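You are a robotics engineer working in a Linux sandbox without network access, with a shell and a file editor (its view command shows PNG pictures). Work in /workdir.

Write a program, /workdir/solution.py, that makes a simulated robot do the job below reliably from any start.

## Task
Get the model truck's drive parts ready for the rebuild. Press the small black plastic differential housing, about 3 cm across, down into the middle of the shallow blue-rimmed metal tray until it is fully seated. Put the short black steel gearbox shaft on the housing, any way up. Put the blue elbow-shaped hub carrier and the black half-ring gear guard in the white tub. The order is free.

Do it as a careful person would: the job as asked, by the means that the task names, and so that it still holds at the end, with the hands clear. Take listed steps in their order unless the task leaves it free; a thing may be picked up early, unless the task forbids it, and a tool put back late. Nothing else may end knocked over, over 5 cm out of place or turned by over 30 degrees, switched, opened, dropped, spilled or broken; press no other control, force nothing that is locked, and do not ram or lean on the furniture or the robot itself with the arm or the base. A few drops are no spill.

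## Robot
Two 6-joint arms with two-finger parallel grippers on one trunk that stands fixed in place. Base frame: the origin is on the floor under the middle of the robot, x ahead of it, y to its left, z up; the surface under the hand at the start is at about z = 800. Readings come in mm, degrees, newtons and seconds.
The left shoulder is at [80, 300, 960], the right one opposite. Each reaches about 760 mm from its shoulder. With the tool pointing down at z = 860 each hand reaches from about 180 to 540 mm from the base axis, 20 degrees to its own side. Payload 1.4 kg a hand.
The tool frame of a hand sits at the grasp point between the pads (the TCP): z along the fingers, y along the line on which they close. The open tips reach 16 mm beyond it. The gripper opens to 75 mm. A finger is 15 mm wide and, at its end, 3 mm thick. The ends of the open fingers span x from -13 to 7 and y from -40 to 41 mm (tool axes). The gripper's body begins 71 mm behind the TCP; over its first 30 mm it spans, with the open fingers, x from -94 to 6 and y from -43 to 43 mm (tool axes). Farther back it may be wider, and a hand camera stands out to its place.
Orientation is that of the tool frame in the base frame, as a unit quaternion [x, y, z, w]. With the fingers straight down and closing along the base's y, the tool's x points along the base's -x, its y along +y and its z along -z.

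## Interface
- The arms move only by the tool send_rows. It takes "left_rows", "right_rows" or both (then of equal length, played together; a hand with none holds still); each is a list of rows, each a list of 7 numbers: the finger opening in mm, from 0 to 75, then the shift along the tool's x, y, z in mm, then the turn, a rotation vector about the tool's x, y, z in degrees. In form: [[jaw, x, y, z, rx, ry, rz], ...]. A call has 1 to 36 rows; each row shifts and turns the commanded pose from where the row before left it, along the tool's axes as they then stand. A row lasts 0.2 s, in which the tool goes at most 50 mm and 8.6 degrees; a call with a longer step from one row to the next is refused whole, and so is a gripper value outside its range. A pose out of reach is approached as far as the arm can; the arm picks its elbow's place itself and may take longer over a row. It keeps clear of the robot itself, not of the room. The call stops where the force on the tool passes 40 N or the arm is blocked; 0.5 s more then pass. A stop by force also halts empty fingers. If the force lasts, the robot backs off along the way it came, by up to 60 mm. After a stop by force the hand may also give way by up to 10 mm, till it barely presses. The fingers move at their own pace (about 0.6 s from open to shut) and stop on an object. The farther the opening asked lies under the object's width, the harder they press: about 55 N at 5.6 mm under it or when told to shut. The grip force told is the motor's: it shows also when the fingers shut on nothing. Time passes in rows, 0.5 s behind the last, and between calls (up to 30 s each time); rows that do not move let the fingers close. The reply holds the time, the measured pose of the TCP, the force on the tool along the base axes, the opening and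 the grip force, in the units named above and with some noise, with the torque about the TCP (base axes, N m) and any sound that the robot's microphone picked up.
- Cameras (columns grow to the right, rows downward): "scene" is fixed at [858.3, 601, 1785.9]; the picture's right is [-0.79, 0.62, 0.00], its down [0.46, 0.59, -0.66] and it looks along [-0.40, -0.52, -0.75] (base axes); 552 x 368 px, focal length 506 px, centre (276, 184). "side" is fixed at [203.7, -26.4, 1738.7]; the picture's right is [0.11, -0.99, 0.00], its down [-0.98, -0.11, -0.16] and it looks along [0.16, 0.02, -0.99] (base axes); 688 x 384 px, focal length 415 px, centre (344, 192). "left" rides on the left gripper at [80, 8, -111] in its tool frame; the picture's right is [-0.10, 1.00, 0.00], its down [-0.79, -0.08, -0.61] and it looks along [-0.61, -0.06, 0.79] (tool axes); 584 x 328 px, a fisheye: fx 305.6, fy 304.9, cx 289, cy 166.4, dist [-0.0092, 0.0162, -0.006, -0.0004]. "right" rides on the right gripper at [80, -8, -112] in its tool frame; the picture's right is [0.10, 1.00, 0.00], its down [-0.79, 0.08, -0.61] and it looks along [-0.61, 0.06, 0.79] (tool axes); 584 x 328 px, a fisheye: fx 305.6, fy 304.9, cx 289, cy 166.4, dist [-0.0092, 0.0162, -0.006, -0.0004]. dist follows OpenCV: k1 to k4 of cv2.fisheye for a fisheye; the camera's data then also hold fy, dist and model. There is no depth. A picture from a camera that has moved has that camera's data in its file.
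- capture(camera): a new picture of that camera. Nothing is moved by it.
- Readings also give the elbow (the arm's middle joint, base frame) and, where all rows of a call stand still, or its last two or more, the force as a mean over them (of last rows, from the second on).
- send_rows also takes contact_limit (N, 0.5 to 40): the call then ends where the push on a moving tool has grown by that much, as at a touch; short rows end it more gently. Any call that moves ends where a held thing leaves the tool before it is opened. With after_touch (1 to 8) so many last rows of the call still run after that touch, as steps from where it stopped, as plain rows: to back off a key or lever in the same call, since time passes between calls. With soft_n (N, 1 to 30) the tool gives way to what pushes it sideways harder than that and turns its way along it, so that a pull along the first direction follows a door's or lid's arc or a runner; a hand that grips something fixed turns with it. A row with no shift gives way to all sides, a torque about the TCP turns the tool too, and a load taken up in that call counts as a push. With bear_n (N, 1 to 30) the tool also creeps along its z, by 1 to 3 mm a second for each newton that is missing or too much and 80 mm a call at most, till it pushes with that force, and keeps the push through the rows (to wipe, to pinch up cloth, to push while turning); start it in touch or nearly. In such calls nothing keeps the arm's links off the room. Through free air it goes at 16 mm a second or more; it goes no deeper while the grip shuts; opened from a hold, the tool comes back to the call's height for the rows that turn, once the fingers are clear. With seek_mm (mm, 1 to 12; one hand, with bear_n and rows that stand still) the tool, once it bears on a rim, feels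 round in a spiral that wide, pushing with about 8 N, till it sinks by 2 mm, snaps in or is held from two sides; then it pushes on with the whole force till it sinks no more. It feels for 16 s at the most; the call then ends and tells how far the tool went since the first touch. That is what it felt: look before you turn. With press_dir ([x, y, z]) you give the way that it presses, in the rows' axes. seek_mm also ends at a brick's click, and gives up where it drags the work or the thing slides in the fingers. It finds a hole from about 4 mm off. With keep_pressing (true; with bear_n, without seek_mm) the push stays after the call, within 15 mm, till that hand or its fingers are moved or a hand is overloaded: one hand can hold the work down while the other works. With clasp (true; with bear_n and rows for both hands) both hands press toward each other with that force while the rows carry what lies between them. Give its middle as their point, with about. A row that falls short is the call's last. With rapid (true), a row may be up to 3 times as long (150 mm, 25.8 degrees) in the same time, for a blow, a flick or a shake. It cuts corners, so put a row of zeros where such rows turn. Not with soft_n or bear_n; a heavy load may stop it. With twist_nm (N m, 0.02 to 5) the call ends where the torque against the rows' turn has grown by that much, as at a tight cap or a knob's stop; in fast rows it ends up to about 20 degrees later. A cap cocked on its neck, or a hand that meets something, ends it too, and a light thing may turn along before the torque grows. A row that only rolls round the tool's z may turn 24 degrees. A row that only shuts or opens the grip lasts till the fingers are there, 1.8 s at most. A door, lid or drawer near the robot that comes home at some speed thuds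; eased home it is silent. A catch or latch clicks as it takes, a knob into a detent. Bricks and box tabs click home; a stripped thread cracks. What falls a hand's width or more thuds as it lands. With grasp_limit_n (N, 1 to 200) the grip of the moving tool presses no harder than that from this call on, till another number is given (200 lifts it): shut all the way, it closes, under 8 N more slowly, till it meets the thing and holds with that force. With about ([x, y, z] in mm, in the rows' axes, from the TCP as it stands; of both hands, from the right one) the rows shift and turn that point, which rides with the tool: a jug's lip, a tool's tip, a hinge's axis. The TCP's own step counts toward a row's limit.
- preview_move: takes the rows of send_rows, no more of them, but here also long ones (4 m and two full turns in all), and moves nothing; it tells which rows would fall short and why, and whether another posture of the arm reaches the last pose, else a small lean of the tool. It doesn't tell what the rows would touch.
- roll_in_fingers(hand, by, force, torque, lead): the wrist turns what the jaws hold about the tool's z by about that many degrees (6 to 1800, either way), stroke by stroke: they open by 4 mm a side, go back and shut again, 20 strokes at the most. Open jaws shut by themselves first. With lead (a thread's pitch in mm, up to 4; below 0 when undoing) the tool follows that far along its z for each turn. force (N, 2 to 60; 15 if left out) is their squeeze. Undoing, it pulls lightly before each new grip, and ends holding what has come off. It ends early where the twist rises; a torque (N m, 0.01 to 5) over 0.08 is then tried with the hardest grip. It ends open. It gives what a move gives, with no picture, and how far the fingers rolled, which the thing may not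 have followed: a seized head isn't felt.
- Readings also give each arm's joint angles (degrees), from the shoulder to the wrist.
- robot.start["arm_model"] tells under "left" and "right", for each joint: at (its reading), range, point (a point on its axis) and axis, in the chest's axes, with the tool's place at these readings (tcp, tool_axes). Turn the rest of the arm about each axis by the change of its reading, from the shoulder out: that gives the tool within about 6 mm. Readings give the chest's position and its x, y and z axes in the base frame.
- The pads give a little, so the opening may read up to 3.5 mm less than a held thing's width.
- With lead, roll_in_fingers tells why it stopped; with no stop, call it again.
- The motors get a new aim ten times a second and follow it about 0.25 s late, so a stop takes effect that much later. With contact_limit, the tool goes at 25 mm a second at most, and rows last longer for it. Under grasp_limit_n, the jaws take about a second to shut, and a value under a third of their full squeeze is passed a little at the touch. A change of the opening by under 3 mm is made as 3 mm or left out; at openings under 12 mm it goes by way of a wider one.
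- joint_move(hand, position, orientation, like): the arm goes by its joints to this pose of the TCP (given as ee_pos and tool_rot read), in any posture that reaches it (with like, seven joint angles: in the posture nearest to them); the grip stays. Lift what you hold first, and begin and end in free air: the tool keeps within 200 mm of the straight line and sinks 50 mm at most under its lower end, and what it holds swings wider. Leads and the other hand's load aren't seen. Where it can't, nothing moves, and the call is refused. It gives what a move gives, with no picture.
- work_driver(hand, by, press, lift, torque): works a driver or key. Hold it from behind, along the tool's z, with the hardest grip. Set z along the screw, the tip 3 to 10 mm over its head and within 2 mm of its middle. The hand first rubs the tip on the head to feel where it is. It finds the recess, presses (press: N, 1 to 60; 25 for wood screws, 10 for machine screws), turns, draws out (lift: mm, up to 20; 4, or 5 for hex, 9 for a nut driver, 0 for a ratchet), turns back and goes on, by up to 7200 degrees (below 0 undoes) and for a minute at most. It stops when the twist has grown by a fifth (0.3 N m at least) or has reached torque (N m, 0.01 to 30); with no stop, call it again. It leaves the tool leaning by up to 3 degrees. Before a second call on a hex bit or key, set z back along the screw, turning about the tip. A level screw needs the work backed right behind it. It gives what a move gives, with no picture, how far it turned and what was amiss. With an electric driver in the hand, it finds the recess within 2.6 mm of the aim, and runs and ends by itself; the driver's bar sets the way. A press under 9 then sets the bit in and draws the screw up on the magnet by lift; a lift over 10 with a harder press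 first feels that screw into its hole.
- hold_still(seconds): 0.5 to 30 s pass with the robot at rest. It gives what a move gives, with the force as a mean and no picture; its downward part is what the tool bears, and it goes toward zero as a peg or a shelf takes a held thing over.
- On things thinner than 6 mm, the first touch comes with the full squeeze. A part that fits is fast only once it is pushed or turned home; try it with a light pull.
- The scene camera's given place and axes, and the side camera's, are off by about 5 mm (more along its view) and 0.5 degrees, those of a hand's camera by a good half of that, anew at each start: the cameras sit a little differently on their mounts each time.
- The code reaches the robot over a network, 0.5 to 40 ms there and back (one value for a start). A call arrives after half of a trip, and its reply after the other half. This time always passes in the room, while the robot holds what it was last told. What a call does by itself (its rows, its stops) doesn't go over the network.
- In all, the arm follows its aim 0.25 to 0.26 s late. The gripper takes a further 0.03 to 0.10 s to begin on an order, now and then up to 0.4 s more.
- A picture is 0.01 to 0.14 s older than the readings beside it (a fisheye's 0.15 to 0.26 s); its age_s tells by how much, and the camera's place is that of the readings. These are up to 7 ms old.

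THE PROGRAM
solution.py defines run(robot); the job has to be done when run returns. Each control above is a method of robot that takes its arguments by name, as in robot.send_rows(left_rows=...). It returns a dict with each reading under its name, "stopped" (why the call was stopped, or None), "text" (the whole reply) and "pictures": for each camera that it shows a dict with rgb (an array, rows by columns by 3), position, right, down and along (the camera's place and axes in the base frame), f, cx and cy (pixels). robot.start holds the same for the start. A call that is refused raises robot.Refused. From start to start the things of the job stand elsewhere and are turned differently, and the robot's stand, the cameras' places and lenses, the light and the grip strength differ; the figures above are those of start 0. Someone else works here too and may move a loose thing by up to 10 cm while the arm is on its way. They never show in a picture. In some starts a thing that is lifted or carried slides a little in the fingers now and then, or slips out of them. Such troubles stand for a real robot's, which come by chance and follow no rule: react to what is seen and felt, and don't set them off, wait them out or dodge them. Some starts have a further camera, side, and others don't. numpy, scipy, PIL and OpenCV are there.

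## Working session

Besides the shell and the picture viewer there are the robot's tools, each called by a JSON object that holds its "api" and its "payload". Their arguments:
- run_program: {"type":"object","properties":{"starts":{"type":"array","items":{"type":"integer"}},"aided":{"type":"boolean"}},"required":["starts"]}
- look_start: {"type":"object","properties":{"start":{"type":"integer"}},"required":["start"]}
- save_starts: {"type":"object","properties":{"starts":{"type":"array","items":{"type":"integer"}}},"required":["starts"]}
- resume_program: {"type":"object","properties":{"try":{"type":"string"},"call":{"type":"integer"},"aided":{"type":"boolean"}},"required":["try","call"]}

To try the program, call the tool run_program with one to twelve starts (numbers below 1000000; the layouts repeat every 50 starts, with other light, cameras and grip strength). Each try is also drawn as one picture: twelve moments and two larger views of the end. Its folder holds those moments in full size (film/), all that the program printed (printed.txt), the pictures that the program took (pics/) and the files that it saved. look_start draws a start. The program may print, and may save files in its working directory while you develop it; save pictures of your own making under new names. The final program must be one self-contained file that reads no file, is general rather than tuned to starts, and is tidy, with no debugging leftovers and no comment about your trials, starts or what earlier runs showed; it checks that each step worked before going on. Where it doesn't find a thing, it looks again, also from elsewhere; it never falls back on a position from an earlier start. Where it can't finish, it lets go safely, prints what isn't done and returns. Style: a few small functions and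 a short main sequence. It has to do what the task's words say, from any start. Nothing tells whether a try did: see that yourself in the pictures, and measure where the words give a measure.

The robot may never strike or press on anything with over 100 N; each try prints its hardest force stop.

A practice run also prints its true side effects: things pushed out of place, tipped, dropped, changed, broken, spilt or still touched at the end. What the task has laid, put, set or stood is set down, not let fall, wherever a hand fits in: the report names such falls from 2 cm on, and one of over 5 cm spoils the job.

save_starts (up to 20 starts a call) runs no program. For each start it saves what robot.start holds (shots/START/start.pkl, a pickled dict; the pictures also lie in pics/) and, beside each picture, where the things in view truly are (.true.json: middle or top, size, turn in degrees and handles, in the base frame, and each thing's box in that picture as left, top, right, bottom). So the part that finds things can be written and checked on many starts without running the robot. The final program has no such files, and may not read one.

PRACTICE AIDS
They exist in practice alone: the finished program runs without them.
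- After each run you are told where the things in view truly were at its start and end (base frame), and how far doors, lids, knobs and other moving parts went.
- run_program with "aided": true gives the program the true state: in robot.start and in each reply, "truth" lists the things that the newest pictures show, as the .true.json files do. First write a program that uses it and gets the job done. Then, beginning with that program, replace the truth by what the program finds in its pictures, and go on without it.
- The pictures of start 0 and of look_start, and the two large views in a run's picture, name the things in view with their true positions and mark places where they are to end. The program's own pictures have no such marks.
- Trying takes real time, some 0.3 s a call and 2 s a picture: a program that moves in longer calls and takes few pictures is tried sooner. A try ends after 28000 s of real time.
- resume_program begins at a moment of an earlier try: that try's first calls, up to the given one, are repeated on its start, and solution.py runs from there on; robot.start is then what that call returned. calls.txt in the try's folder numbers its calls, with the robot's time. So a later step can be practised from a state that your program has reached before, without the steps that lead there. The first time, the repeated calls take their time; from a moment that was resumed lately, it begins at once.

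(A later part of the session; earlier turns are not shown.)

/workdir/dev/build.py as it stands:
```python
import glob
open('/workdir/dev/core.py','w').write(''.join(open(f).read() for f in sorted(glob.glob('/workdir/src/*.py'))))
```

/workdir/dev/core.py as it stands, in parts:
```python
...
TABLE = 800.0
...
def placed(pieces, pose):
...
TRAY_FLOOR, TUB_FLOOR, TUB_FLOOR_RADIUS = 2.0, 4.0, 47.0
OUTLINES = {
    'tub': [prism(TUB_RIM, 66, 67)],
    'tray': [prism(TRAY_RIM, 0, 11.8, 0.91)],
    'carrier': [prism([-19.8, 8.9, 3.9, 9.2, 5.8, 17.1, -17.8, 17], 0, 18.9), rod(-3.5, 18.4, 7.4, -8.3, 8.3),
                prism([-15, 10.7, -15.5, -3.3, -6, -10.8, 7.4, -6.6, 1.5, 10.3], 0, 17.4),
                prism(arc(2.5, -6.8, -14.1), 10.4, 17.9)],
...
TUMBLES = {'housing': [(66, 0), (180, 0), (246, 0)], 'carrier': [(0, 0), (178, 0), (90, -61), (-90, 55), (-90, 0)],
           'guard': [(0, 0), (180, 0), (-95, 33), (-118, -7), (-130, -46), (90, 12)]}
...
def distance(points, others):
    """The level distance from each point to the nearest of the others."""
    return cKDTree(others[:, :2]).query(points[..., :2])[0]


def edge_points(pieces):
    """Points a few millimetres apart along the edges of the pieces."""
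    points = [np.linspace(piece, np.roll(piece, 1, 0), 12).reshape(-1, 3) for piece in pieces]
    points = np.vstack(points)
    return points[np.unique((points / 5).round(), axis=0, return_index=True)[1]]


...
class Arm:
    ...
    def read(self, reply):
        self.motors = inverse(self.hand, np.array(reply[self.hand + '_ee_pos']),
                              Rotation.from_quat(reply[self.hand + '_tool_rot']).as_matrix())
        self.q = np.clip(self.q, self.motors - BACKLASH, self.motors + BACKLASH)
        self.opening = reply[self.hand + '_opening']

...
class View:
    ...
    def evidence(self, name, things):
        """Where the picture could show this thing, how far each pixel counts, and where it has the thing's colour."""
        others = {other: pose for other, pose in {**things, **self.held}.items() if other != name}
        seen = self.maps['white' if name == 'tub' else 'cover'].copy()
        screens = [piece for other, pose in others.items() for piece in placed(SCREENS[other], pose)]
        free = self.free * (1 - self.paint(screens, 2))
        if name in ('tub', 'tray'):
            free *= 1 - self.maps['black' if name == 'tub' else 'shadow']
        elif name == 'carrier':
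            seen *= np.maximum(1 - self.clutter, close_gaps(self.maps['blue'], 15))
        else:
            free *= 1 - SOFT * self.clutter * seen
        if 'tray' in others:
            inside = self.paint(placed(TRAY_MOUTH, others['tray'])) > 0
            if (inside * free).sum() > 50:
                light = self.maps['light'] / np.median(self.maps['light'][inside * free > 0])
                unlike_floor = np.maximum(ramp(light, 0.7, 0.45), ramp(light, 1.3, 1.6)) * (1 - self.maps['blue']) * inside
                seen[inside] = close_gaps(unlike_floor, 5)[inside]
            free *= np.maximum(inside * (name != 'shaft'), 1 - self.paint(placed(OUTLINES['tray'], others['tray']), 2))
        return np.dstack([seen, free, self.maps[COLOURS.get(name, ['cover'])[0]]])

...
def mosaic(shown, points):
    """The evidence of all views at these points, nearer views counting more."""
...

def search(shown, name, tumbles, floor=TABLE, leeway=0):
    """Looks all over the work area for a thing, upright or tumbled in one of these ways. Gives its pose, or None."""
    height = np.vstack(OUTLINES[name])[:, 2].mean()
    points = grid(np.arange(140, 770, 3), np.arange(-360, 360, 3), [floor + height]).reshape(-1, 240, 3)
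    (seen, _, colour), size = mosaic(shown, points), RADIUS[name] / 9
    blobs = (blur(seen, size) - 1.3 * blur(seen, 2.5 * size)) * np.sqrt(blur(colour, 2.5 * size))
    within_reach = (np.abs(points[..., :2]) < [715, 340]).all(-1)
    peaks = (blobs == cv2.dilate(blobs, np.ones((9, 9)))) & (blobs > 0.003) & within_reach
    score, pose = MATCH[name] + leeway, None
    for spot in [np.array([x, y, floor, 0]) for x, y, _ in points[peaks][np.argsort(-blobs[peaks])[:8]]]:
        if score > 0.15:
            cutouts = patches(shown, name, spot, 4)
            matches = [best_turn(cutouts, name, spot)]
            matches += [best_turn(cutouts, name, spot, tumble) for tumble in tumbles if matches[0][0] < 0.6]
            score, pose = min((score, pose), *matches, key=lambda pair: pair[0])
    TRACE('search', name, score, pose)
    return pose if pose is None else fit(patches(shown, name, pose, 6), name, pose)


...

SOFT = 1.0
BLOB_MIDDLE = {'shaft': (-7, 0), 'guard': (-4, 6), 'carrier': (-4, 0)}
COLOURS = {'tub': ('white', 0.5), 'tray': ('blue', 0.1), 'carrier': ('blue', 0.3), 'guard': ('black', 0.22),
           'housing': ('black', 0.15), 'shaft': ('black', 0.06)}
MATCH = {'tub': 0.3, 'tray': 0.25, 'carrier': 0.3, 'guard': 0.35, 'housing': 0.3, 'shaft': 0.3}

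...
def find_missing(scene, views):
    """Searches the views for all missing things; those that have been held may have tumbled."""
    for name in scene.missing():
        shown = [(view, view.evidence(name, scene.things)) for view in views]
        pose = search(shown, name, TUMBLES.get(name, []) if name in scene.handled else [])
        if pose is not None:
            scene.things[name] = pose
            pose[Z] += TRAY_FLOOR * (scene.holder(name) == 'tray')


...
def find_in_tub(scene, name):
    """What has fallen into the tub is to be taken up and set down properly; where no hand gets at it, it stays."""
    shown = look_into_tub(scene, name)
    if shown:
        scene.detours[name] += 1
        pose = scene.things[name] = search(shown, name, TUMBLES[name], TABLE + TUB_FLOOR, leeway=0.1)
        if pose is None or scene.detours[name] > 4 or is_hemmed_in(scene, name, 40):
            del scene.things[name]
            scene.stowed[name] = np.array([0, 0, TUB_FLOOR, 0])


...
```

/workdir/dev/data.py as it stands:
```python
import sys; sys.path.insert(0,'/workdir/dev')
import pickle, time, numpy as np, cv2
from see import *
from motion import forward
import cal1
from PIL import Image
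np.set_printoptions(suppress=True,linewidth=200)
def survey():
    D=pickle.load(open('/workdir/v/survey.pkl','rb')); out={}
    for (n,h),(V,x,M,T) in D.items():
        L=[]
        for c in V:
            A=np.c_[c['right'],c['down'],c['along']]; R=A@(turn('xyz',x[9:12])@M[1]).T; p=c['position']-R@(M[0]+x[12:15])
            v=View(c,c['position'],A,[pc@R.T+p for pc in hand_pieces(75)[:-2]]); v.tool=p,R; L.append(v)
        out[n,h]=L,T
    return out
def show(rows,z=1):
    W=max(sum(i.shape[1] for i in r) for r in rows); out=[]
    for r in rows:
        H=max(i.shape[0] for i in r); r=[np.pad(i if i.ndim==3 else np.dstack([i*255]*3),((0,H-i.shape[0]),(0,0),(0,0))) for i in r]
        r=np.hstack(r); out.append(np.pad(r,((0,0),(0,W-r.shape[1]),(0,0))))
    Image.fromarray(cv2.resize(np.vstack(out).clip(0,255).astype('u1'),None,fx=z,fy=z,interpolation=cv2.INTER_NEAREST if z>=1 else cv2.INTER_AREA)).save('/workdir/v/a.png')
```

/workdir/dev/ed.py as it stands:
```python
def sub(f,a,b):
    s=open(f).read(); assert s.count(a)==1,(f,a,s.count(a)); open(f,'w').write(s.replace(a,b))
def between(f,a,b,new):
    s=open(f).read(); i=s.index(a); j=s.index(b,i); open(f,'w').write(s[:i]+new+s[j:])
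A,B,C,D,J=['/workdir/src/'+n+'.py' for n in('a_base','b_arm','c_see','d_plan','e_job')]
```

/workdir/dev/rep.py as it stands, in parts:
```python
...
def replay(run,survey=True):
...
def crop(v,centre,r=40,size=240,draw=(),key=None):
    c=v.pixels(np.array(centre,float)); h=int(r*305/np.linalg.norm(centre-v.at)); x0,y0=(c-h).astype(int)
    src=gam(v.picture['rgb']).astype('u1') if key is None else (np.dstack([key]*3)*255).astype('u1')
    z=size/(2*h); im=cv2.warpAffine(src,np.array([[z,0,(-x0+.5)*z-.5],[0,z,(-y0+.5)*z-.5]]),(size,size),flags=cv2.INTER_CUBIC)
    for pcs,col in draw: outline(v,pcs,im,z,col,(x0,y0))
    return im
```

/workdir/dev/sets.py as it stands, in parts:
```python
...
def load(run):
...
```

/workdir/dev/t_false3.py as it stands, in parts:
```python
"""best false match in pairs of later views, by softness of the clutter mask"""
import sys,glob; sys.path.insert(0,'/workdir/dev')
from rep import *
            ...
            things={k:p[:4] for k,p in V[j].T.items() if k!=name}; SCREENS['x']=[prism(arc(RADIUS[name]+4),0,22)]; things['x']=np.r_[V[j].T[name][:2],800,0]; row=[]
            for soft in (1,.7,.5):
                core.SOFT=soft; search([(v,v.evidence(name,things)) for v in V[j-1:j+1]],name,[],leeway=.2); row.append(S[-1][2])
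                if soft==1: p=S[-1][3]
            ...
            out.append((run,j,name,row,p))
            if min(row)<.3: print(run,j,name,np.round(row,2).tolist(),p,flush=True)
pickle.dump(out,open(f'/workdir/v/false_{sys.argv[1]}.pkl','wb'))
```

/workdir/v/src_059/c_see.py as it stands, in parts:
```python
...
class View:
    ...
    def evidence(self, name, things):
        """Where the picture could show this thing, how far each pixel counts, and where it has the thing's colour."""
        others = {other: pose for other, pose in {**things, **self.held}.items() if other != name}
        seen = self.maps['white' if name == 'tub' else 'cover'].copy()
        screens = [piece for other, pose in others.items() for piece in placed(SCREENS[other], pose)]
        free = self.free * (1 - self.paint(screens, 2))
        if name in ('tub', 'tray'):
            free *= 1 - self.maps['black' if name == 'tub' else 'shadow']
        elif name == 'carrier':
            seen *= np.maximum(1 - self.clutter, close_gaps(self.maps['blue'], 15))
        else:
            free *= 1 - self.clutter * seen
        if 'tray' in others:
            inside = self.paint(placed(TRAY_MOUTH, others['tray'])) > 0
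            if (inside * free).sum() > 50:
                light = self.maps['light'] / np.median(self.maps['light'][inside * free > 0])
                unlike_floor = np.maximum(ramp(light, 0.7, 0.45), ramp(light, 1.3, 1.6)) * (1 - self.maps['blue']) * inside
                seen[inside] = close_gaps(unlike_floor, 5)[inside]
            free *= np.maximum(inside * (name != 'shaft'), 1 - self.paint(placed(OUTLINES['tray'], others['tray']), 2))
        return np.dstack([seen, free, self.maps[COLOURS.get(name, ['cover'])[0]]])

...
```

```bash
cd /workdir; cat > /tmp/e5.py <<'EOF'
import sys; sys.path.insert(0,'/workdir/dev')
from ed import *
sub(C,"free *= 1 - SOFT * self.clutter * seen","free *= 1 - self.clutter * seen")
sub(C,"SOFT = 1.0\n","")
sub(C,"def search(shown, name, tumbles, floor=TABLE, leeway=0):","def search(shown, name, tumbles, clutter, floor=TABLE, leeway=0):")
sub(C,'''    within_reach = (np.abs(points[..., :2]) < [715, 340]).all(-1)
    peaks = (blobs == cv2.dilate(blobs, np.ones((9, 9)))) & (blobs > 0.003) & within_reach
''','''    peaks = (blobs == cv2.dilate(blobs, np.ones((9, 9)))) & (blobs > 0.003) & (np.abs(points[..., :2]) < [715, 340]).all(-1)
    peaks &= distance(points, clutter) >= CLEAR_OF_CLUTTER.get(name, 0)
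''')
sub(C,"MATCH = {'tub'","# Bits at the edge of the clutter can look like the small black things.\nCLEAR_OF_CLUTTER = {'housing': 20, 'shaft': 20}\nMATCH = {'tub'")
s=open(C).read(); i=s.index("# Bits at the edge"); j=s.index("MATCH = {'tub'"); k=s.index("\n",j)+1
open(C,'w').write(s[:i]+s[j:k]+s[i:j]+s[k:])
sub(J,"TUMBLES.get(name, []) if name in scene.handled else [])","TUMBLES.get(name, []) if name in scene.handled else [], scene.clutter)")
sub(J,"search(shown, name, TUMBLES[name], TABLE + TUB_FLOOR, leeway=0.1)","search(shown, name, TUMBLES[name], scene.clutter, TABLE + TUB_FLOOR, leeway=0.1)")
EOF
python /tmp/e5.py; python dev/build.py; sed -i "s/for soft in (1,.7,.5):/for soft in (1,):/; s/name,\[\],leeway=.2)/name,[],sv[1]['clutter'],leeway=.2)/; s/min(row)<.3:/min(row)<.36:/" dev/t_false3.py
export OMP_NUM_THREADS=1 OPENBLAS_NUM_THREADS=1
timeout 570 python dev/t_false3.py a 059_start87 058_start69 058_start64 058_start66 053_start55 053_start60 053_start50 053_start51 053_start53 053_start54 058_start67 058_start68 058_start71 046_start26 046_start32 046_start34 > /tmp/fa.txt 2>&1 &
timeout 570 python dev/t_false3.py b 059_start77 059_start83 058_start70 058_start73 053_start62 046_start39 053_start56 053_start57 053_start58 053_start61 053_start63 058_start74 058_start75 046_start38 046_start85 046_start78 > /tmp/fb.txt 2>&1; wait; cat /tmp/fa.txt /tmp/fb.txt; awk 'length>125' src/*.py
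```

```text
058_start64 31 housing [0.33000001311302185] [ 582.1 -110.6  800.   626.4]
058_start64 31 shaft [0.3100000023841858] [ 583.5 -101.8  800.    99.8]
058_start64 37 housing [0.36000001430511475] [ 581.9 -110.3  800.   625.4]
058_start64 37 shaft [0.2800000011920929] [ 564.6 -139.6  800.   308. ]
058_start66 27 shaft [0.33000001311302185] [ 711.2 -293.1  800.   165.6]
058_start66 17 shaft [0.33000001311302185] [ 623.8 -143.5  800.   112.2]
053_start50 5 guard [0.28999999165534973] [699.2 -77.7 800.  154.3]
053_start51 44 shaft [0.3400000035762787] [612.9 197.7 800.  339.5]
053_start51 17 shaft [0.3400000035762787] [ 709.7 -134.7  800.   279.2]
053_start53 37 shaft [0.1599999964237213] [ 427.5 -218.4  800.   457.5]
058_start68 17 guard [0.3199999928474426] [ 283.  -127.8  800.    51.9]
058_start71 35 shaft [0.3499999940395355] [517.7 -11.9 800.  406. ]
046_start26 37 shaft [0.3400000035762787] [ 669.6 -193.9  800.   277.5]
046_start26 10 shaft [0.30000001192092896] [ 679.3 -305.1  800.   447.9]
046_start32 5 shaft [0.3100000023841858] [567.1   7.  800.   43.9]
053_start61 30 shaft [0.2800000011920929] [633.  148.  800.  340.7]
053_start63 33 shaft [0.3499999940395355] [670.5 149.2 800.  341.8]
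053_start63 40 shaft [0.23000000417232513] [697.1 143.  800.  184.5]
058_start74 22 shaft [0.1899999976158142] [ 684.3 -324.8  800.   672.6]
046_start78 33 shaft [0.27000001072883606] [661.4 148.  800.  551.9]
046_start78 40 shaft [0.20999999344348907] [658.9 143.7 800.  192.3]
```

```bash
cd /workdir; cat > /tmp/v3.py <<'EOF'
import sys; sys.path.insert(0,'/workdir/dev')
from rep import *
o=sum([pickle.load(open(f'/workdir/v/false_{a}.pkl','rb')) for a in 'ab'],[])
o=[x for x in o if x[3][0]<.3 and x[4] is not None]; ims=[]
for run,j,name,row,p in o:
    arms,V,N=replay(run); sv=[k for i,k in N if k['kind']=='survey'][0]; shown=[(v,v.evidence('clutter',sv['things'])) for v in V[:24]]
    m=mosaic(shown,edge_points(placed(OUTLINES[name],p))[None])[0][0]; print(run,name,'%.2f'%row[0],'%.2f %.2f'%(m.mean(),m.max()))
    ims.append(np.vstack([crop(v,p[:3]+[0,0,4],40,150) for v in V[j-1:j+1]]))
cv2.imwrite('/tmp/a.png',np.hstack(ims)[...,::-1])
EOF
python /tmp/v3.py
```

```text
058_start64 shaft 0.28 0.19 0.88
053_start50 guard 0.29 0.66 0.99
053_start53 shaft 0.16 0.00 0.00
053_start61 shaft 0.28 0.18 0.71
053_start63 shaft 0.23 0.05 0.19
058_start74 shaft 0.19 0.67 1.00
046_start78 shaft 0.27 0.15 0.52
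046_start78 shaft 0.21 0.08 0.25
```

View /tmp/a.png

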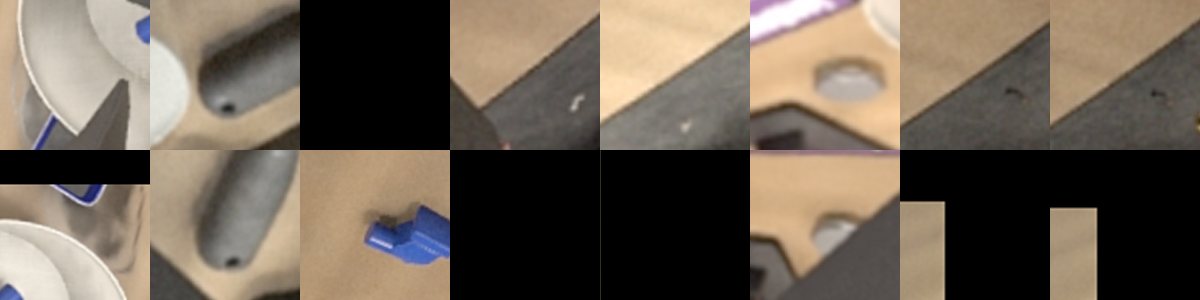

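```bash
cd /workdir; cp -r src v/src_060; cat solution.py
```

```text
import sys; sys.path.insert(0,'/workdir/dev'); from faults import into_tray as run
```

{"api": "run_program", "payload": {"starts": [77,83,87,80,88,76], "aided": true}}

```text
start 77: the program ran to its end; ended at 417 s after 179 calls; force stops 0; side effects: none; picture: runs/060_start77/film.png
truly, at the start (base frame, mm): differential housing middle [482.0, 21.0, 806.0], turned -56.0 degrees; blue parts tray top [625.0, -10.0, 802.0], turned 162.0 degrees; gearbox shaft middle [443.0, -114.0, 805.0], turned -57.0 degrees; blue hub carrier middle [396.0, -57.0, 808.0], turned 127.0 degrees; screw tub middle [614.0, -142.0, 834.0], turned -71.0 degrees; gear guard middle [620.0, 123.0, 810.0], turned -72.0 degrees; front right wheel hub middle [617.0, 359.0, 854.0], turned to 0.0 degrees (shut 0.0, open 360.0); swollen battery pack middle [625.0, -350.0, 815.0], turned -85.0 degrees; wire offcut middle [630.0, 215.0, 804.0], turned -90.0 degrees; outer pack socket middle [676.0, 258.0, 806.0], turned -16.0 degrees; black battery lead middle [693.0, 336.0, 852.0]; wire offcut middle [670.0, 196.0, 804.0], turned -90.0 degrees; red battery lead middle [699.0, 334.0, 853.0]; black power lead middle [694.0, 434.0, 873.0]; red power lead middle [699.0, 427.0, 877.0]; slanted shim middle [725.0, 310.0, 804.0], turned -108.0 degrees
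truly, at the end (base frame, mm): differential housing middle [626.0, -11.0, 808.0], turned -9.0 degrees; blue parts tray top [626.0, -11.0, 802.0], turned 162.0 degrees; gearbox shaft middle [443.0, -114.0, 805.0], turned -57.0 degrees; blue hub carrier middle [396.0, -57.0, 808.0], turned 127.0 degrees; screw tub middle [614.0, -142.0, 834.0], turned -71.0 degrees; gear guard middle [620.0, 123.0, 810.0], turned -72.0 degrees; front right wheel hub middle [617.0, 359.0, 854.0], turned to 0.0 degrees (shut 0.0, open 360.0); swollen battery pack middle [625.0, -350.0, 815.0], turned -85.0 degrees; 8 mm socket screw middle [615.0, 274.0, 804.0], turned -90.0 degrees; wire offcut middle [630.0, 215.0, 804.0], turned -90.0 degrees; black power lead middle [694.0, 434.0, 873.0]; outer battery door middle [666.0, 507.0, 818.0], turned to 90.0 degrees (shut 0.0, open 90.0); red power lead middle [699.0, 427.0, 877.0]; black battery lead middle [693.0, 336.0, 852.0]; parts list middle [609.0, 620.0, 803.0], its own corners [[577.0, 651.0, 802.0], [574.0, 593.0, 802.0], [641.0, 589.0, 802.0], [644.0, 647.0, 802.0]], 100% lying open; red battery lead middle [699.0, 334.0, 853.0]
truly, parts that move: front right wheel hub turns from 0 (shut) to 360 (open) degrees: 0 at the start, 0 to 0 on the way, 0 at the end; steering wheel turns from -35 (shut) to 35 (open) degrees: -0 at the start, -0 to -0 on the way, -0 at the end; outer battery door turns from 0 (shut) to 90 (open) degrees: 90 at the start, 90 to 90 on the way, 90 at the end; transmitter power switch slides from 0 (shut) to 8 (open) mm: 0 at the start, 0 to 0 on the way, 0 at the end; throttle trigger slides from 0 (shut) to 12 (open) mm: -0 at the start, -0 to -0 on the way, -0 at the end

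start 83: the program ran to its end; ended at 1088 s after 442 calls; force stops 2, the hardest at 40 N; side effects: tray blue was pushed out of place; picture: runs/060_start83/film.png
truly, at the start (base frame, mm): differential housing middle [429.0, 159.0, 806.0], turned 59.0 degrees; blue parts tray top [640.0, 97.0, 802.0], turned 154.0 degrees; gearbox shaft middle [505.0, 11.0, 805.0], turned 85.0 degrees; blue hub carrier middle [418.0, 49.0, 808.0], turned -158.0 degrees; screw tub middle [626.0, -62.0, 834.0], turned 126.0 degrees; gear guard middle [670.0, 226.0, 810.0], turned -168.0 degrees; swollen battery pack middle [625.0, -250.0, 815.0], turned -85.0 degrees; wire offcut middle [630.0, 315.0, 804.0], turned -90.0 degrees; front right wheel hub middle [617.0, 459.0, 854.0], turned to 0.0 degrees (shut 0.0, open 360.0); outer pack socket middle [676.0, 358.0, 806.0], turned -16.0 degrees; black battery lead middle [693.0, 436.0, 852.0]; blue parts tray middle [640.0, 94.0, 806.0], turned 174.0 degrees; red battery lead middle [699.0, 434.0, 853.0]; wire offcut middle [612.0, 561.0, 804.0], turned -90.0 degrees; slanted shim middle [725.0, 410.0, 804.0], turned -108.0 degrees; open tin of tip tinner middle [745.0, -265.0, 805.0], turned -90.0 degrees
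truly, at the end (base frame, mm): differential housing middle [363.0, -58.0, 808.0], turned -141.0 degrees; blue parts tray top [364.0, -57.0, 802.0], turned 74.0 degrees; gearbox shaft middle [505.0, 11.0, 805.0], turned 85.0 degrees; blue hub carrier middle [418.0, 49.0, 808.0], turned -158.0 degrees; screw tub middle [626.0, -62.0, 834.0], turned 126.0 degrees; gear guard middle [670.0, 226.0, 810.0], turned -168.0 degrees; front right wheel hub middle [617.0, 459.0, 854.0], turned to 0.0 degrees (shut 0.0, open 360.0); blue parts tray middle [360.0, -58.0, 806.0], turned 94.0 degrees; swollen battery pack middle [625.0, -250.0, 815.0], turned -85.0 degrees; outer pack socket middle [676.0, 358.0, 806.0], turned -16.0 degrees; black battery lead middle [693.0, 436.0, 852.0]; wire offcut middle [670.0, 296.0, 804.0], turned -90.0 degrees; red battery lead middle [699.0, 434.0, 853.0]; black power lead middle [694.0, 534.0, 873.0]; red power lead middle [699.0, 527.0, 877.0]
truly, parts that move: front right wheel hub turns from 0 (shut) to 360 (open) degrees: 0 at the start, 0 to 0 on the way, 0 at the end; steering wheel turns from -35 (shut) to 35 (open) degrees: -0 at the start, -0 to -0 on the way, -0 at the end; transmitter power switch slides from 0 (shut) to 8 (open) mm: 0 at the start, 0 to 0 on the way, 0 at the end; throttle trigger slides from 0 (shut) to 12 (open) mm: -0 at the start, -0 to -0 on the way, -0 at the end; front outer door latch turns from 0 (shut) to 90 (open) degrees: 0 at the start, 0 to 0 on the way, 0 at the end; outer battery door turns from 0 (shut) to 90 (open) degrees: 90 at the start, 90 to 90 on the way, 90 at the end

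start 87: the program ran to its end; ended at 886 s after 357 calls; force stops 2, the hardest at 40 N; side effects: none; picture: runs/060_start87/film.png
truly, at the start (base frame, mm): differential housing middle [514.0, 146.0, 806.0], turned -119.0 degrees; blue parts tray top [662.0, 65.0, 802.0], turned -177.0 degrees; gearbox shaft middle [438.0, -127.0, 805.0], turned -59.0 degrees; blue hub carrier middle [388.0, 87.0, 808.0], turned -11.0 degrees; screw tub middle [564.0, -70.0, 834.0], turned 79.0 degrees; gear guard middle [664.0, 145.0, 810.0], turned -15.0 degrees; swollen battery pack middle [625.0, -250.0, 815.0], turned -85.0 degrees; front right wheel hub middle [617.0, 459.0, 854.0], turned to 0.0 degrees (shut 0.0, open 360.0); outer pack socket middle [676.0, 358.0, 806.0], turned -16.0 degrees; balance plug middle [658.0, 488.0, 847.0], turned -90.0 degrees; black battery lead middle [693.0, 436.0, 852.0]; red battery lead middle [699.0, 434.0, 853.0]; wire offcut middle [612.0, 561.0, 804.0], turned -90.0 degrees; slanted shim middle [725.0, 410.0, 804.0], turned -108.0 degrees; wide wedge shim middle [731.0, 393.0, 804.0], turned -90.0 degrees; open tin of tip tinner middle [745.0, -265.0, 805.0], turned -90.0 degrees
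truly, at the end (base frame, mm): differential housing middle [683.0, 65.0, 808.0], turned -166.0 degrees; blue parts tray top [681.0, 64.0, 802.0], turned -173.0 degrees; gearbox shaft middle [438.0, -127.0, 805.0], turned -59.0 degrees; blue hub carrier middle [388.0, 87.0, 808.0], turned -11.0 degrees; screw tub middle [564.0, -70.0, 834.0], turned 79.0 degrees; gear guard middle [664.0, 145.0, 810.0], turned -15.0 degrees; front right wheel hub middle [617.0, 459.0, 854.0], turned to 0.0 degrees (shut 0.0, open 360.0); wire offcut middle [630.0, 315.0, 804.0], turned -90.0 degrees; swollen battery pack middle [625.0, -250.0, 815.0], turned -85.0 degrees; outer pack socket middle [676.0, 358.0, 806.0], turned -16.0 degrees; black battery lead middle [693.0, 436.0, 852.0]; wire offcut middle [670.0, 296.0, 804.0], turned -90.0 degrees; red battery lead middle [699.0, 434.0, 853.0]; black power lead middle [694.0, 534.0, 873.0]; red power lead middle [699.0, 527.0, 877.0]
truly, parts that move: front right wheel hub turns from 0 (shut) to 360 (open) degrees: 0 at the start, 0 to 0 on the way, 0 at the end; steering wheel turns from -35 (shut) to 35 (open) degrees: -0 at the start, -0 to -0 on the way, -0 at the end; transmitter power switch slides from 0 (shut) to 8 (open) mm: 0 at the start, 0 to 0 on the way, 0 at the end; throttle trigger slides from 0 (shut) to 12 (open) mm: -0 at the start, -0 to -0 on the way, -0 at the end

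start 80: the program ran to its end; ended at 411 s after 196 calls; force stops 0; side effects: none; picture: runs/060_start80/film.png
truly, at the start (base frame, mm): differential housing middle [578.0, 88.0, 806.0], turned 75.0 degrees; blue parts tray top [644.0, -8.0, 802.0], turned -35.0 degrees; gearbox shaft middle [523.0, -44.0, 805.0], turned -165.0 degrees; blue hub carrier middle [355.0, 8.0, 808.0], turned 75.0 degrees; screw tub middle [688.0, -134.0, 834.0], turned 75.0 degrees; gear guard middle [691.0, 134.0, 810.0], turned 44.0 degrees; swollen battery pack middle [675.0, -300.0, 815.0], turned -85.0 degrees; front right wheel hub middle [667.0, 409.0, 854.0], turned to 0.0 degrees (shut 0.0, open 360.0); outer pack socket middle [726.0, 308.0, 806.0], turned -16.0 degrees; black battery lead middle [743.0, 386.0, 852.0]; red battery lead middle [749.0, 384.0, 853.0]; 12 mm socket screw middle [662.0, 567.0, 804.0], turned -90.0 degrees; slanted shim middle [775.0, 360.0, 804.0], turned -108.0 degrees; blue parts tray middle [644.0, -4.0, 806.0], turned -15.0 degrees; black power lead middle [744.0, 484.0, 873.0]; red power lead middle [749.0, 477.0, 877.0]
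truly, at the end (base frame, mm): differential housing middle [647.0, -10.0, 810.0], turned -138.0 degrees; blue parts tray top [650.0, -9.0, 802.0], turned -29.0 degrees; gearbox shaft middle [523.0, -44.0, 805.0], turned -165.0 degrees; blue hub carrier middle [355.0, 8.0, 808.0], turned 75.0 degrees; screw tub middle [688.0, -134.0, 834.0], turned 75.0 degrees; gear guard middle [691.0, 134.0, 810.0], turned 44.0 degrees; swollen battery pack middle [675.0, -300.0, 815.0], turned -85.0 degrees; wire offcut middle [680.0, 265.0, 804.0], turned -90.0 degrees
truly, parts that move: front right wheel hub turns from 0 (shut) to 360 (open) degrees: 0 at the start, 0 to 0 on the way, 0 at the end; front outer door latch turns from 0 (shut) to 90 (open) degrees: 0 at the start, 0 to 0 on the way, 0 at the end; steering wheel turns from -35 (shut) to 35 (open) degrees: -0 at the start, -0 to -0 on the way, -0 at the end; transmitter power switch slides from 0 (shut) to 8 (open) mm: 0 at the start, 0 to 0 on the way, 0 at the end; throttle trigger slides from 0 (shut) to 12 (open) mm: -0 at the start, -0 to -0 on the way, -0 at the end

start 88: the program ran to its end; ended at 573 s after 263 calls; force stops 3, the hardest at 40 N; side effects: none; picture: runs/060_start88/film.png
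truly, at the start (base frame, mm): differential housing middle [402.0, 193.0, 806.0], turned 22.0 degrees; blue parts tray top [556.0, 4.0, 802.0], turned -71.0 degrees; gearbox shaft middle [336.0, -75.0, 805.0], turned 166.0 degrees; blue hub carrier middle [342.0, 133.0, 808.0], turned -120.0 degrees; screw tub middle [480.0, -150.0, 834.0], turned -90.0 degrees; gear guard middle [464.0, 111.0, 810.0], turned 107.0 degrees; swollen battery pack middle [525.0, -300.0, 815.0], turned -85.0 degrees; 8 mm socket screw middle [515.0, 324.0, 804.0], turned -90.0 degrees; wire offcut middle [530.0, 265.0, 804.0], turned -90.0 degrees; front right wheel hub middle [517.0, 409.0, 854.0], turned to 0.0 degrees (shut 0.0, open 360.0); outer pack socket middle [576.0, 308.0, 806.0], turned -16.0 degrees; wire offcut middle [570.0, 246.0, 804.0], turned -90.0 degrees; black battery lead middle [593.0, 386.0, 852.0]; red battery lead middle [599.0, 384.0, 853.0]; slanted shim middle [625.0, 360.0, 804.0], turned -108.0 degrees; wire offcut middle [512.0, 511.0, 804.0], turned -90.0 degrees
truly, at the end (base frame, mm): differential housing middle [559.0, 6.0, 808.0], turned -107.0 degrees; blue parts tray top [557.0, 4.0, 802.0], turned -71.0 degrees; gearbox shaft middle [336.0, -75.0, 805.0], turned 166.0 degrees; blue hub carrier middle [342.0, 133.0, 808.0], turned -120.0 degrees; screw tub middle [480.0, -150.0, 834.0], turned -90.0 degrees; gear guard middle [464.0, 111.0, 810.0], turned 107.0 degrees; front right wheel hub middle [517.0, 409.0, 854.0], turned to 0.0 degrees (shut 0.0, open 360.0); swollen battery pack middle [525.0, -300.0, 815.0], turned -85.0 degrees; wire offcut middle [530.0, 265.0, 804.0], turned -90.0 degrees; black battery lead middle [593.0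, 386.0, 852.0]; red battery lead middle [599.0, 384.0, 853.0]; black power lead middle [594.0, 484.0, 873.0]; red power lead middle [599.0, 477.0, 877.0]; outer pack socket middle [576.0, 308.0, 806.0], turned -16.0 degrees; front outer door latch middle [592.0, 497.0, 869.0], turned to 0.0 degrees (shut 0.0, open 90.0); red power lead middle [607.0, 506.0, 884.0]
truly, parts that move: front right wheel hub turns from 0 (shut) to 360 (open) degrees: 0 at the start, 0 to 0 on the way, 0 at the end; steering wheel turns from -35 (shut) to 35 (open) degrees: -0 at the start, -0 to -0 on the way, -0 at the end; transmitter power switch slides from 0 (shut) to 8 (open) mm: 0 at the start, 0 to 0 on the way, 0 at the end; throttle trigger slides from 0 (shut) to 12 (open) mm: -0 at the start, -0 to -0 on the way, -0 at the end; front outer door latch turns from 0 (shut) to 90 (open) degrees: 0 at the start, 0 to 0 on the way, 0 at the end; outer battery door turns from 0 (shut) to 90 (open) degrees: 90 at the start, 90 to 90 on the way, 90 at the end

start 76: the program ran to its end; ended at 1149 s after 463 calls; force stops 0; side effects: tray blue was pushed out of place; picture: runs/060_start76/film.png
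truly, at the start (base frame, mm): differential housing middle [398.0, -20.0, 806.0], turned 21.0 degrees; blue parts tray top [625.0, 109.0, 802.0], turned 61.0 degrees; gearbox shaft middle [348.0, 35.0, 805.0], turned 126.0 degrees; blue hub carrier middle [459.0, -5.0, 808.0], turned 97.0 degrees; screw tub middle [532.0, -121.0, 834.0], turned 90.0 degrees; gear guard middle [533.0, 74.0, 810.0], turned 54.0 degrees; 8 mm socket screw middle [565.0, 324.0, 804.0], turned -90.0 degrees; swollen battery pack middle [575.0, -300.0, 815.0], turned -85.0 degrees; front right wheel hub middle [567.0, 409.0, 854.0], turned to 0.0 degrees (shut 0.0, open 360.0); wire offcut middle [580.0, 265.0, 804.0], turned -90.0 degrees; outer pack socket middle [626.0, 308.0, 806.0], turned -16.0 degrees; wire offcut middle [620.0, 246.0, 804.0], turned -90.0 degrees; black battery lead middle [643.0, 386.0, 852.0]; red battery lead middle [649.0, 384.0, 853.0]; wire offcut middle [562.0, 511.0, 804.0], turned -90.0 degrees; slanted shim middle [675.0, 360.0, 804.0], turned -108.0 degrees
truly, at the end (base frame, mm): differential housing middle [585.0, 77.0, 810.0], turned -3.0 degrees; blue parts tray top [581.0, 76.0, 802.0], turned 76.0 degrees; gearbox shaft middle [348.0, 35.0, 805.0], turned 126.0 degrees; blue hub carrier middle [459.0, -5.0, 808.0], turned 97.0 degrees; screw tub middle [532.0, -121.0, 834.0], turned 90.0 degrees; gear guard middle [530.0, 75.0, 810.0], turned 64.0 degrees; front right wheel hub middle [567.0, 409.0, 854.0], turned to 0.0 degrees (shut 0.0, open 360.0); 8 mm socket screw middle [565.0, 324.0, 804.0], turned -90.0 degrees; swollen battery pack middle [575.0, -300.0, 815.0], turned -85.0 degrees; wire offcut middle [580.0, 265.0, 804.0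], turned -90.0 degrees; black battery lead middle [643.0, 386.0, 852.0]; red battery lead middle [649.0, 384.0, 853.0]; black power lead middle [644.0, 484.0, 873.0]; outer pack socket middle [626.0, 308.0, 806.0], turned -16.0 degrees; red power lead middle [649.0, 477.0, 877.0]; front outer door latch middle [642.0, 497.0, 869.0], turned to 0.0 degrees (shut 0.0, open 90.0)
truly, parts that move: front right wheel hub turns from 0 (shut) to 360 (open) degrees: 0 at the start, 0 to 0 on the way, 0 at the end; steering wheel turns from -35 (shut) to 35 (open) degrees: -0 at the start, -0 to -0 on the way, -0 at the end; front outer door latch turns from 0 (shut) to 90 (open) degrees: 0 at the start, 0 to 0 on the way, 0 at the end; outer battery door turns from 0 (shut) to 90 (open) degrees: 90 at the start, 90 to 90 on the way, 90 at the end; transmitter power switch slides from 0 (shut) to 8 (open) mm: 0 at the start, 0 to 0 on the way, 0 at the end; throttle trigger slides from 0 (shut) to 12 (open) mm: -0 at the start, -0 to -0 on the way, -0 at the end
```

```bash
cd /workdir; diff -r src v/src_060 && echo same; for s in 83 80 76; do echo == $s; sed -n '/FAULT/,$p' runs/060_start$s/trace.txt | grep -v ' land \|0.30 None\|refit tray s 0\.[123]\|refit housing s 0\.[12]'| cut -c1-135 | head -48; done
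```

```text
same
== 83
FAULT dropped, rel [ 16.1  -3.3 -11.  144. ] tilt 115.0
c72 p30 search housing 0.25 [621.1 110.  800.  187.5] err [  -4.9    2.    11.  -110.5] tilt 115
c79 p32 search housing 0.26 [622.4 109.7 800.   -3.4] err [-3.6  1.7 11.  58.6] tilt 115
c79 p32 PLAN housing 35.2 left [-0.5 -1.   4.7 15.  19.1] 40 20
c92 p36  gripped b43 18.4 [-0.1  0.8] [  1.7  -2.3 -10.8 -45.3] tilt 99
c93 p36  lifted 17.3 [  1.5  -2.3 -11.1 -36.2] tilt 93
c93 p36 PLAN housing 3.5 left [-0.6 -1.   5.5 15.  19.1] 20 None [360. -40. 800. 285.]
c101 p36  placed b75 17.6 [  2.1  -3.1 -13.  -39.8] tilt 95
c103 p36  released housing rel [ 20.  -3.  -9. 164.] tilt 90.0
c170 p66  refit tray s 1.34 err [299.9 163.   -0.9  68.1] tilt 0
the tray is not where it was
c174 p68 search tray 0.25 None 
c179 p70 search tray 0.07 [354.6 -70.3 800.  449.9] err [-0.4 -4.3  0.  -0.1] tilt 0
c179 p70 search housing 0.21 [361.8 -47.9 800.  671. ] err [ 3.8 -1.9  9.  57. ] tilt 90
c186 p72 PLAN housing 30.1 left [  0.5  -0.5   4.7 270.   30.8] 0 0
c203 p76  gripped b55 25.6 [-0.   7.9] [  5.5  -2.5 -13.2 -45.4] tilt 90
missed the housing
cannot see the housing
c276 p108 search housing 0.28 [355.2 -42.6 800.  489.3] err [  -0.8    2.4    9.  -135.7] tilt 90
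c281 p110 PLAN housing 18.6 right [  0.    1.5   4.5 180.   14.3] 10 tray [  0.   0.   2. 100.]
c300 p114  gripped b84 12.2 [-0.6  8.2] [  1.9  -0.2  -2.5 136.3] tilt 87
  ! 301 stopped in row 1 (right hand): the force on the tool passed its limit at 40 N (the readings are from after the stop); the comma
right arm: stopped in row 1 (right hand): the force on the tool passed its limit at 40 N (the readings are from after the stop); the co
c307 p116 search housing 0.19 [360.2 -54.5 800.  659.6] err [ 1.2  0.5 -2.   3.6] tilt 0
c312 p118 search housing 0.17 [360.4 -55.3 800.  299.9] err [ 1.4 -0.3 -2.   3.9] tilt 0
c312 p118 PLAN housing 21.5 right [  0.    1.5   4.5 180.   14.3] 10 tray [  0.   0.   2. 100.]
c332 p122  gripped b85 12.2 [2.4 7.4] [ -1.9  -2.8   0.  -15.5] tilt 22
  ! 333 stopped in row 1 (right hand): the force on the tool passed its limit at 40 N (the readings are from after the stop); the comma
right arm: stopped in row 1 (right hand): the force on the tool passed its limit at 40 N (the readings are from after the stop); the co
c339 p124 search housing 0.30 [340.5 -49.4 800.   86.7] err [ -29.5    3.6   -2.  -176.3] tilt 0
the tray is not where it was
c348 p128 search tray 0.07 [365.5 -57.7 800.   79.2] err [ 1.5 -0.7  0.   0.2] tilt 0
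c348 p128 search housing 0.19 [370.8 -53.  800.  266.1] err [ 0.8  0.  -2.   3.1] tilt 0
c353 p130 search housing 0.22 [371.4 -53.5 800.  625.9] err [ 1.4 -0.5 -2.   2.9] tilt 0
c353 p130 PLAN housing 20.7 left [ 4.   1.5  4.5  0.  14.3] 20 tray [  0.   0.   2. 280.]
c365 p134  gripped b61 18.7 [1.5 1.9] [-1.6 -2.2 -0.9  3.9] tilt 2
missed the housing
c372 p136 search housing 0.16 [371.3 -57.3 800.  268.9] err [ 2.3 -3.3 -2.  -1.1] tilt 0
c379 p138 search housing 0.18 [371.  -56.3 800.  267. ] err [ 2.  -2.3 -2.  -3. ] tilt 0
c379 p138 PLAN housing 5.6 left [ 0.5 -0.5  4.7 90.  30.8] 34 20
c396 p142  gripped b79 30.6 [1.  2.8] [-2.3  0.5  0.1  2.3] tilt 0
c397 p142  lifted 30.6 [-2.8  0.3 -1.1  2.3] tilt 0
c397 p142 PLAN housing 6.5 left [ 0.5  0.5  7.5 90.  30.8] 20 None [360. 120. 800. 210.]
c401 p142  placed b104 30.6 [-2.1  0.7 -2.3  2. ] tilt 15
c403 p142  released housing rel [172.9  53.7   0.  139. ] tilt 0.0
c408 p144 search housing 0.10 [360.2 123.  800.  573.9] err [ 0.2 -2.   0.   0.9] tilt 0
c408 p144 PLAN housing 2.0 left [  0.    1.5   4.5 180.   14.3] 20 tray [  0.   0.   2. 100.]
c419 p148  gripped b100 13.7 [1.7 0. ] [ 1.5  0.7 -1.3  0.1] tilt 0
== 80
FAULT dropped, rel [ 15.3   9.5  -9.  142. ] tilt 90.0
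c74 p30 search housing 0.28 [657.9 -10.6 800.  643.1] err [ -4.1  -1.6   9.  176.1] tilt 90
c81 p32 search housing 0.25 [661.2  -9.  800.  690.5] err [  -0.8    0.     9.  -136.5] tilt 90
c81 p32 PLAN housing 22.4 left [-0.5 -1.   4.7 15.  19.1] 49 20
c85 p33  refit tray s 1.00 err [-0.5  2.3  0.7  0.7] tilt 0
c100 p36  gripped b32 12.1 [2.  0.6] [  5.8  -0.1  -8.8 149.6] tilt 90
c101 p36  lifted 12.1 [  5.    0.  -11.5 148.9] tilt 91
c101 p36 PLAN housing 3.6 left [ 1.4 -0.5  5.3 15.  19.1] 20 None [420. -60. 800. 300.]
c109 p36  placed b58 12.0 [  6.    0.7 -10.5 150. ] tilt 90
c111 p36  released housing rel [-159.7 -167.1  -12.   124. ] tilt 90.0
c116 p38 search housing 0.17 [426.7 -70.1 800.  320. ] err [  -0.3   -3.1   12.  -133. ] tilt 90
c116 p38 PLAN housing 7.0 right [ 4.   1.5  4.5  0.  14.3] 45 tray [ 0.  0.  2. 80.]
c122 p40  refit housing s 0.54 err [  -2.6    0.7   11.9 -138.5] tilt 90
c124 p41  refit housing s 0.53 err [   0.8   -2.1   11.6 -141.1] tilt 90
c126 p42  refit housing s 0.55 err [   4.4   -5.6   11.1 -143.8] tilt 90
c132 p42  gripped b70 12.1 [-1.7  3.4] [ -7.6   1.6 -10.1 134.2] tilt 90
c133 p42  lifted 12.2 [ -7.6   2.1 -11.6 133.4] tilt 91
c133 p42 PLAN housing 4.1 right [ 2.3  1.5  7.9  0.  14.3] 45 tray [ 0.  0.  2. 80.]
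c149 p46  placed b28 12.1 [ -9.3  -0.1  -6.9 135.4] tilt 89
c151 p46  pressed 7 [-2.9, -1.3, 7.4]
c154 p46  released housing rel [  -7.    -3.9   -9.  -148. ] tilt 90.0
c160 p48  refit housing s 0.30 err [  -0.6    0.4    9.9 -143.9] tilt 90
c160 p48 PLAN housing 13.9 right [ 4.   1.5  4.5  0.  14.3] 45 tray [ 0.  0.  2. 70.]
c173 p52  gripped b41 12.1 [-0.2  1. ] [ -1.9  -0.6  -9.4 136.3] tilt 89
c174 p52  lifted 12.2 [ -2.8  -0.5 -11.8 135.3] tilt 89
c174 p52 PLAN housing 5.3 right [ 3.8  1.5  5.5  0.  14.3] 45 tray [ 0.  0.  2. 70.]
c184 p56  placed b35 12.1 [ -1.7  -0.5  -9.8 135.9] tilt 89
c186 p56  pressed 7 [3.0, 0.3, 8.0]
c189 p56  released housing rel [  -2.1   -2.3   -9.  -154. ] tilt 90.0
c195 p58  refit housing s 0.30 err [  -0.6   -0.2    9.6 -143.2] tilt 90
The housing is in its place.
calls 196 pics 59 t 411.5 real 666
== 76
FAULT dropped, rel [  17.3    3.9  -11.  -132. ] tilt 115.0
c110 p42 search housing 0.22 [620.7 132.7 800.  465. ] err [ -8.3   6.7  11.  176. ] tilt 115
c117 p44 PLAN housing 41.9 left [ -0.5  -1.    4.7 285.   28.8] 40 20
c133 p48  gripped b35 23.0 [-0.6 -1. ] [   9.    -4.6  -11.8 -159.1] tilt 106
left arm: the housing has slipped out
c139 p50 search housing 0.30 [615.6 139.6 800.  457.9] err [ -7.4   4.6   9.  119.9] tilt 90
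c146 p52 PLAN housing 37.6 left [  0.5  -0.5   4.7 180.   19.3] 34 20
c166 p56  gripped b28 0.0 [2.  7.3] [  16.5    5.7   -9.9 -141.3] tilt 90
missed the housing
the tray is not where it was
c239 p88 search tray 0.06 [633.9 110.9 800.  428.2] err [-0.1 -1.1 -0.  -0.8] tilt 0
c239 p88 search housing 0.29 [634.4 134.5 800.  244.2] err [  0.4   4.5   9.  -83.8] tilt 90
c246 p90 PLAN housing 36.0 left [  0.1  -1.1   4.7 120.   28.4] 45 20
c258 p94  gripped b60 21.8 [-0.   0.8] [ 1.2 -3.6 -7.9 73.4] tilt 90
c259 p94  lifted 20.2 [ 1.1 -1.7 -9.9 63.5] tilt 97
c259 p94 PLAN housing 3.5 left [  0.1  -1.1   5.5 120.   28.4] 20 None [340. -60. 800. 165.]
left arm: the housing has slipped out
c327 p124  refit tray s 1.41 err [ 62.   33.9  -2.1 -33.7] tilt 0
the tray is not where it was
c331 p126 search tray 0.07 [572.   77.4 800.  435.9] err [ 0.   0.4  0.  -1.1] tilt 0
c331 p126 search housing 0.22 [559.6  61.9 800.  345.8] err [-14.4  -4.1  -2.   65.8] tilt 180
c338 p128 PLAN housing 14.1 left [ 4.   1.5  4.5  0.  14.3] 27 tray [  0.   0.   2. 280.]
c352 p132  gripped b42 12.5 [0.4 0.8] [ 16.9   4.8   1.8 -83.6] tilt 179
c353 p132  lifted 12.5 [ 16.8   5.    0.5 -83.6] tilt 179
c353 p132 PLAN housing 2.2 left [ 4.4  1.5  5.3  0.  14.3] 27 tray [  0.   0.   2. 280.]
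c371 p136  placed b39 12.5 [ 16.3   3.6   2.9 -83.1] tilt 178
c373 p136  pressed 10 [1.5, -1.2, 9.5]
c376 p136  released housing rel [   1.2   -8.    -3.  -161. ] tilt 131.0
c382 p138  refit housing s 0.36 err [ 1.4 -1.5  3.1 86.5] tilt 131
c382 p138 PLAN housing 10.3 left [ 4.   1.5  4.5  0.  14.3] 34 tray [  0.   0.   2. 280.]
c398 p142  gripped b48 12.2 [-0.6  0.9] [ -3.    3.   -8.8 -45.2] tilt 90
c399 p142  lifted 12.2 [ -2.7   2.8 -17.7 -46.1] tilt 91
c399 p142 PLAN housing 2.0 left [ 3.4  1.5  5.4  0.  14.3] 34 tray [  0.   0.   2. 280.]
c416 p146  placed b52 12.2 [ -3.7   3.  -14.9 -43.2] tilt 87
c418 p146  pressed 8 [1.6, -1.7, 11.3]
c421 p146  released housing rel [  -0.5    1.9   -9.  -125. ] tilt 90.0
c427 p148  refit housing s 0.31 err [-4.   1.9  8.7 38.4] tilt 90
c427 p148 PLAN housing 4.9 left [ 4.   1.5  4.5  0.  14.3] 27 tray [  0.   0.   2. 280.]
c440 p152  gripped b39 12.2 [1.5 1.2] [  4.4   2.1  -8.5 -44.6] tilt 90
c441 p152  lifted 12.2 [  3.6   2.4  -9.7 -44.6] tilt 90
c441 p152 PLAN housing 3.1 left [ 5.5  1.5  5.7  0.  14.3] 27 tray [  0.   0.   2. 280.]
c451 p156  placed b35 12.2 [  4.5   2.4 -10.3 -44.9] tilt 90
c453 p156  pressed 10 [2.8, -0.3, 12.7]
c456 p156  released housing rel [   1.9   -3.6   -9.  -124. ] tilt 90.0
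c462 p158  refit housing s 0.32 err [-6.4  1.3  8.8 47.4] tilt 90
The housing is in its place.
calls 463 pics 159 t 1149.1 real 1818
```

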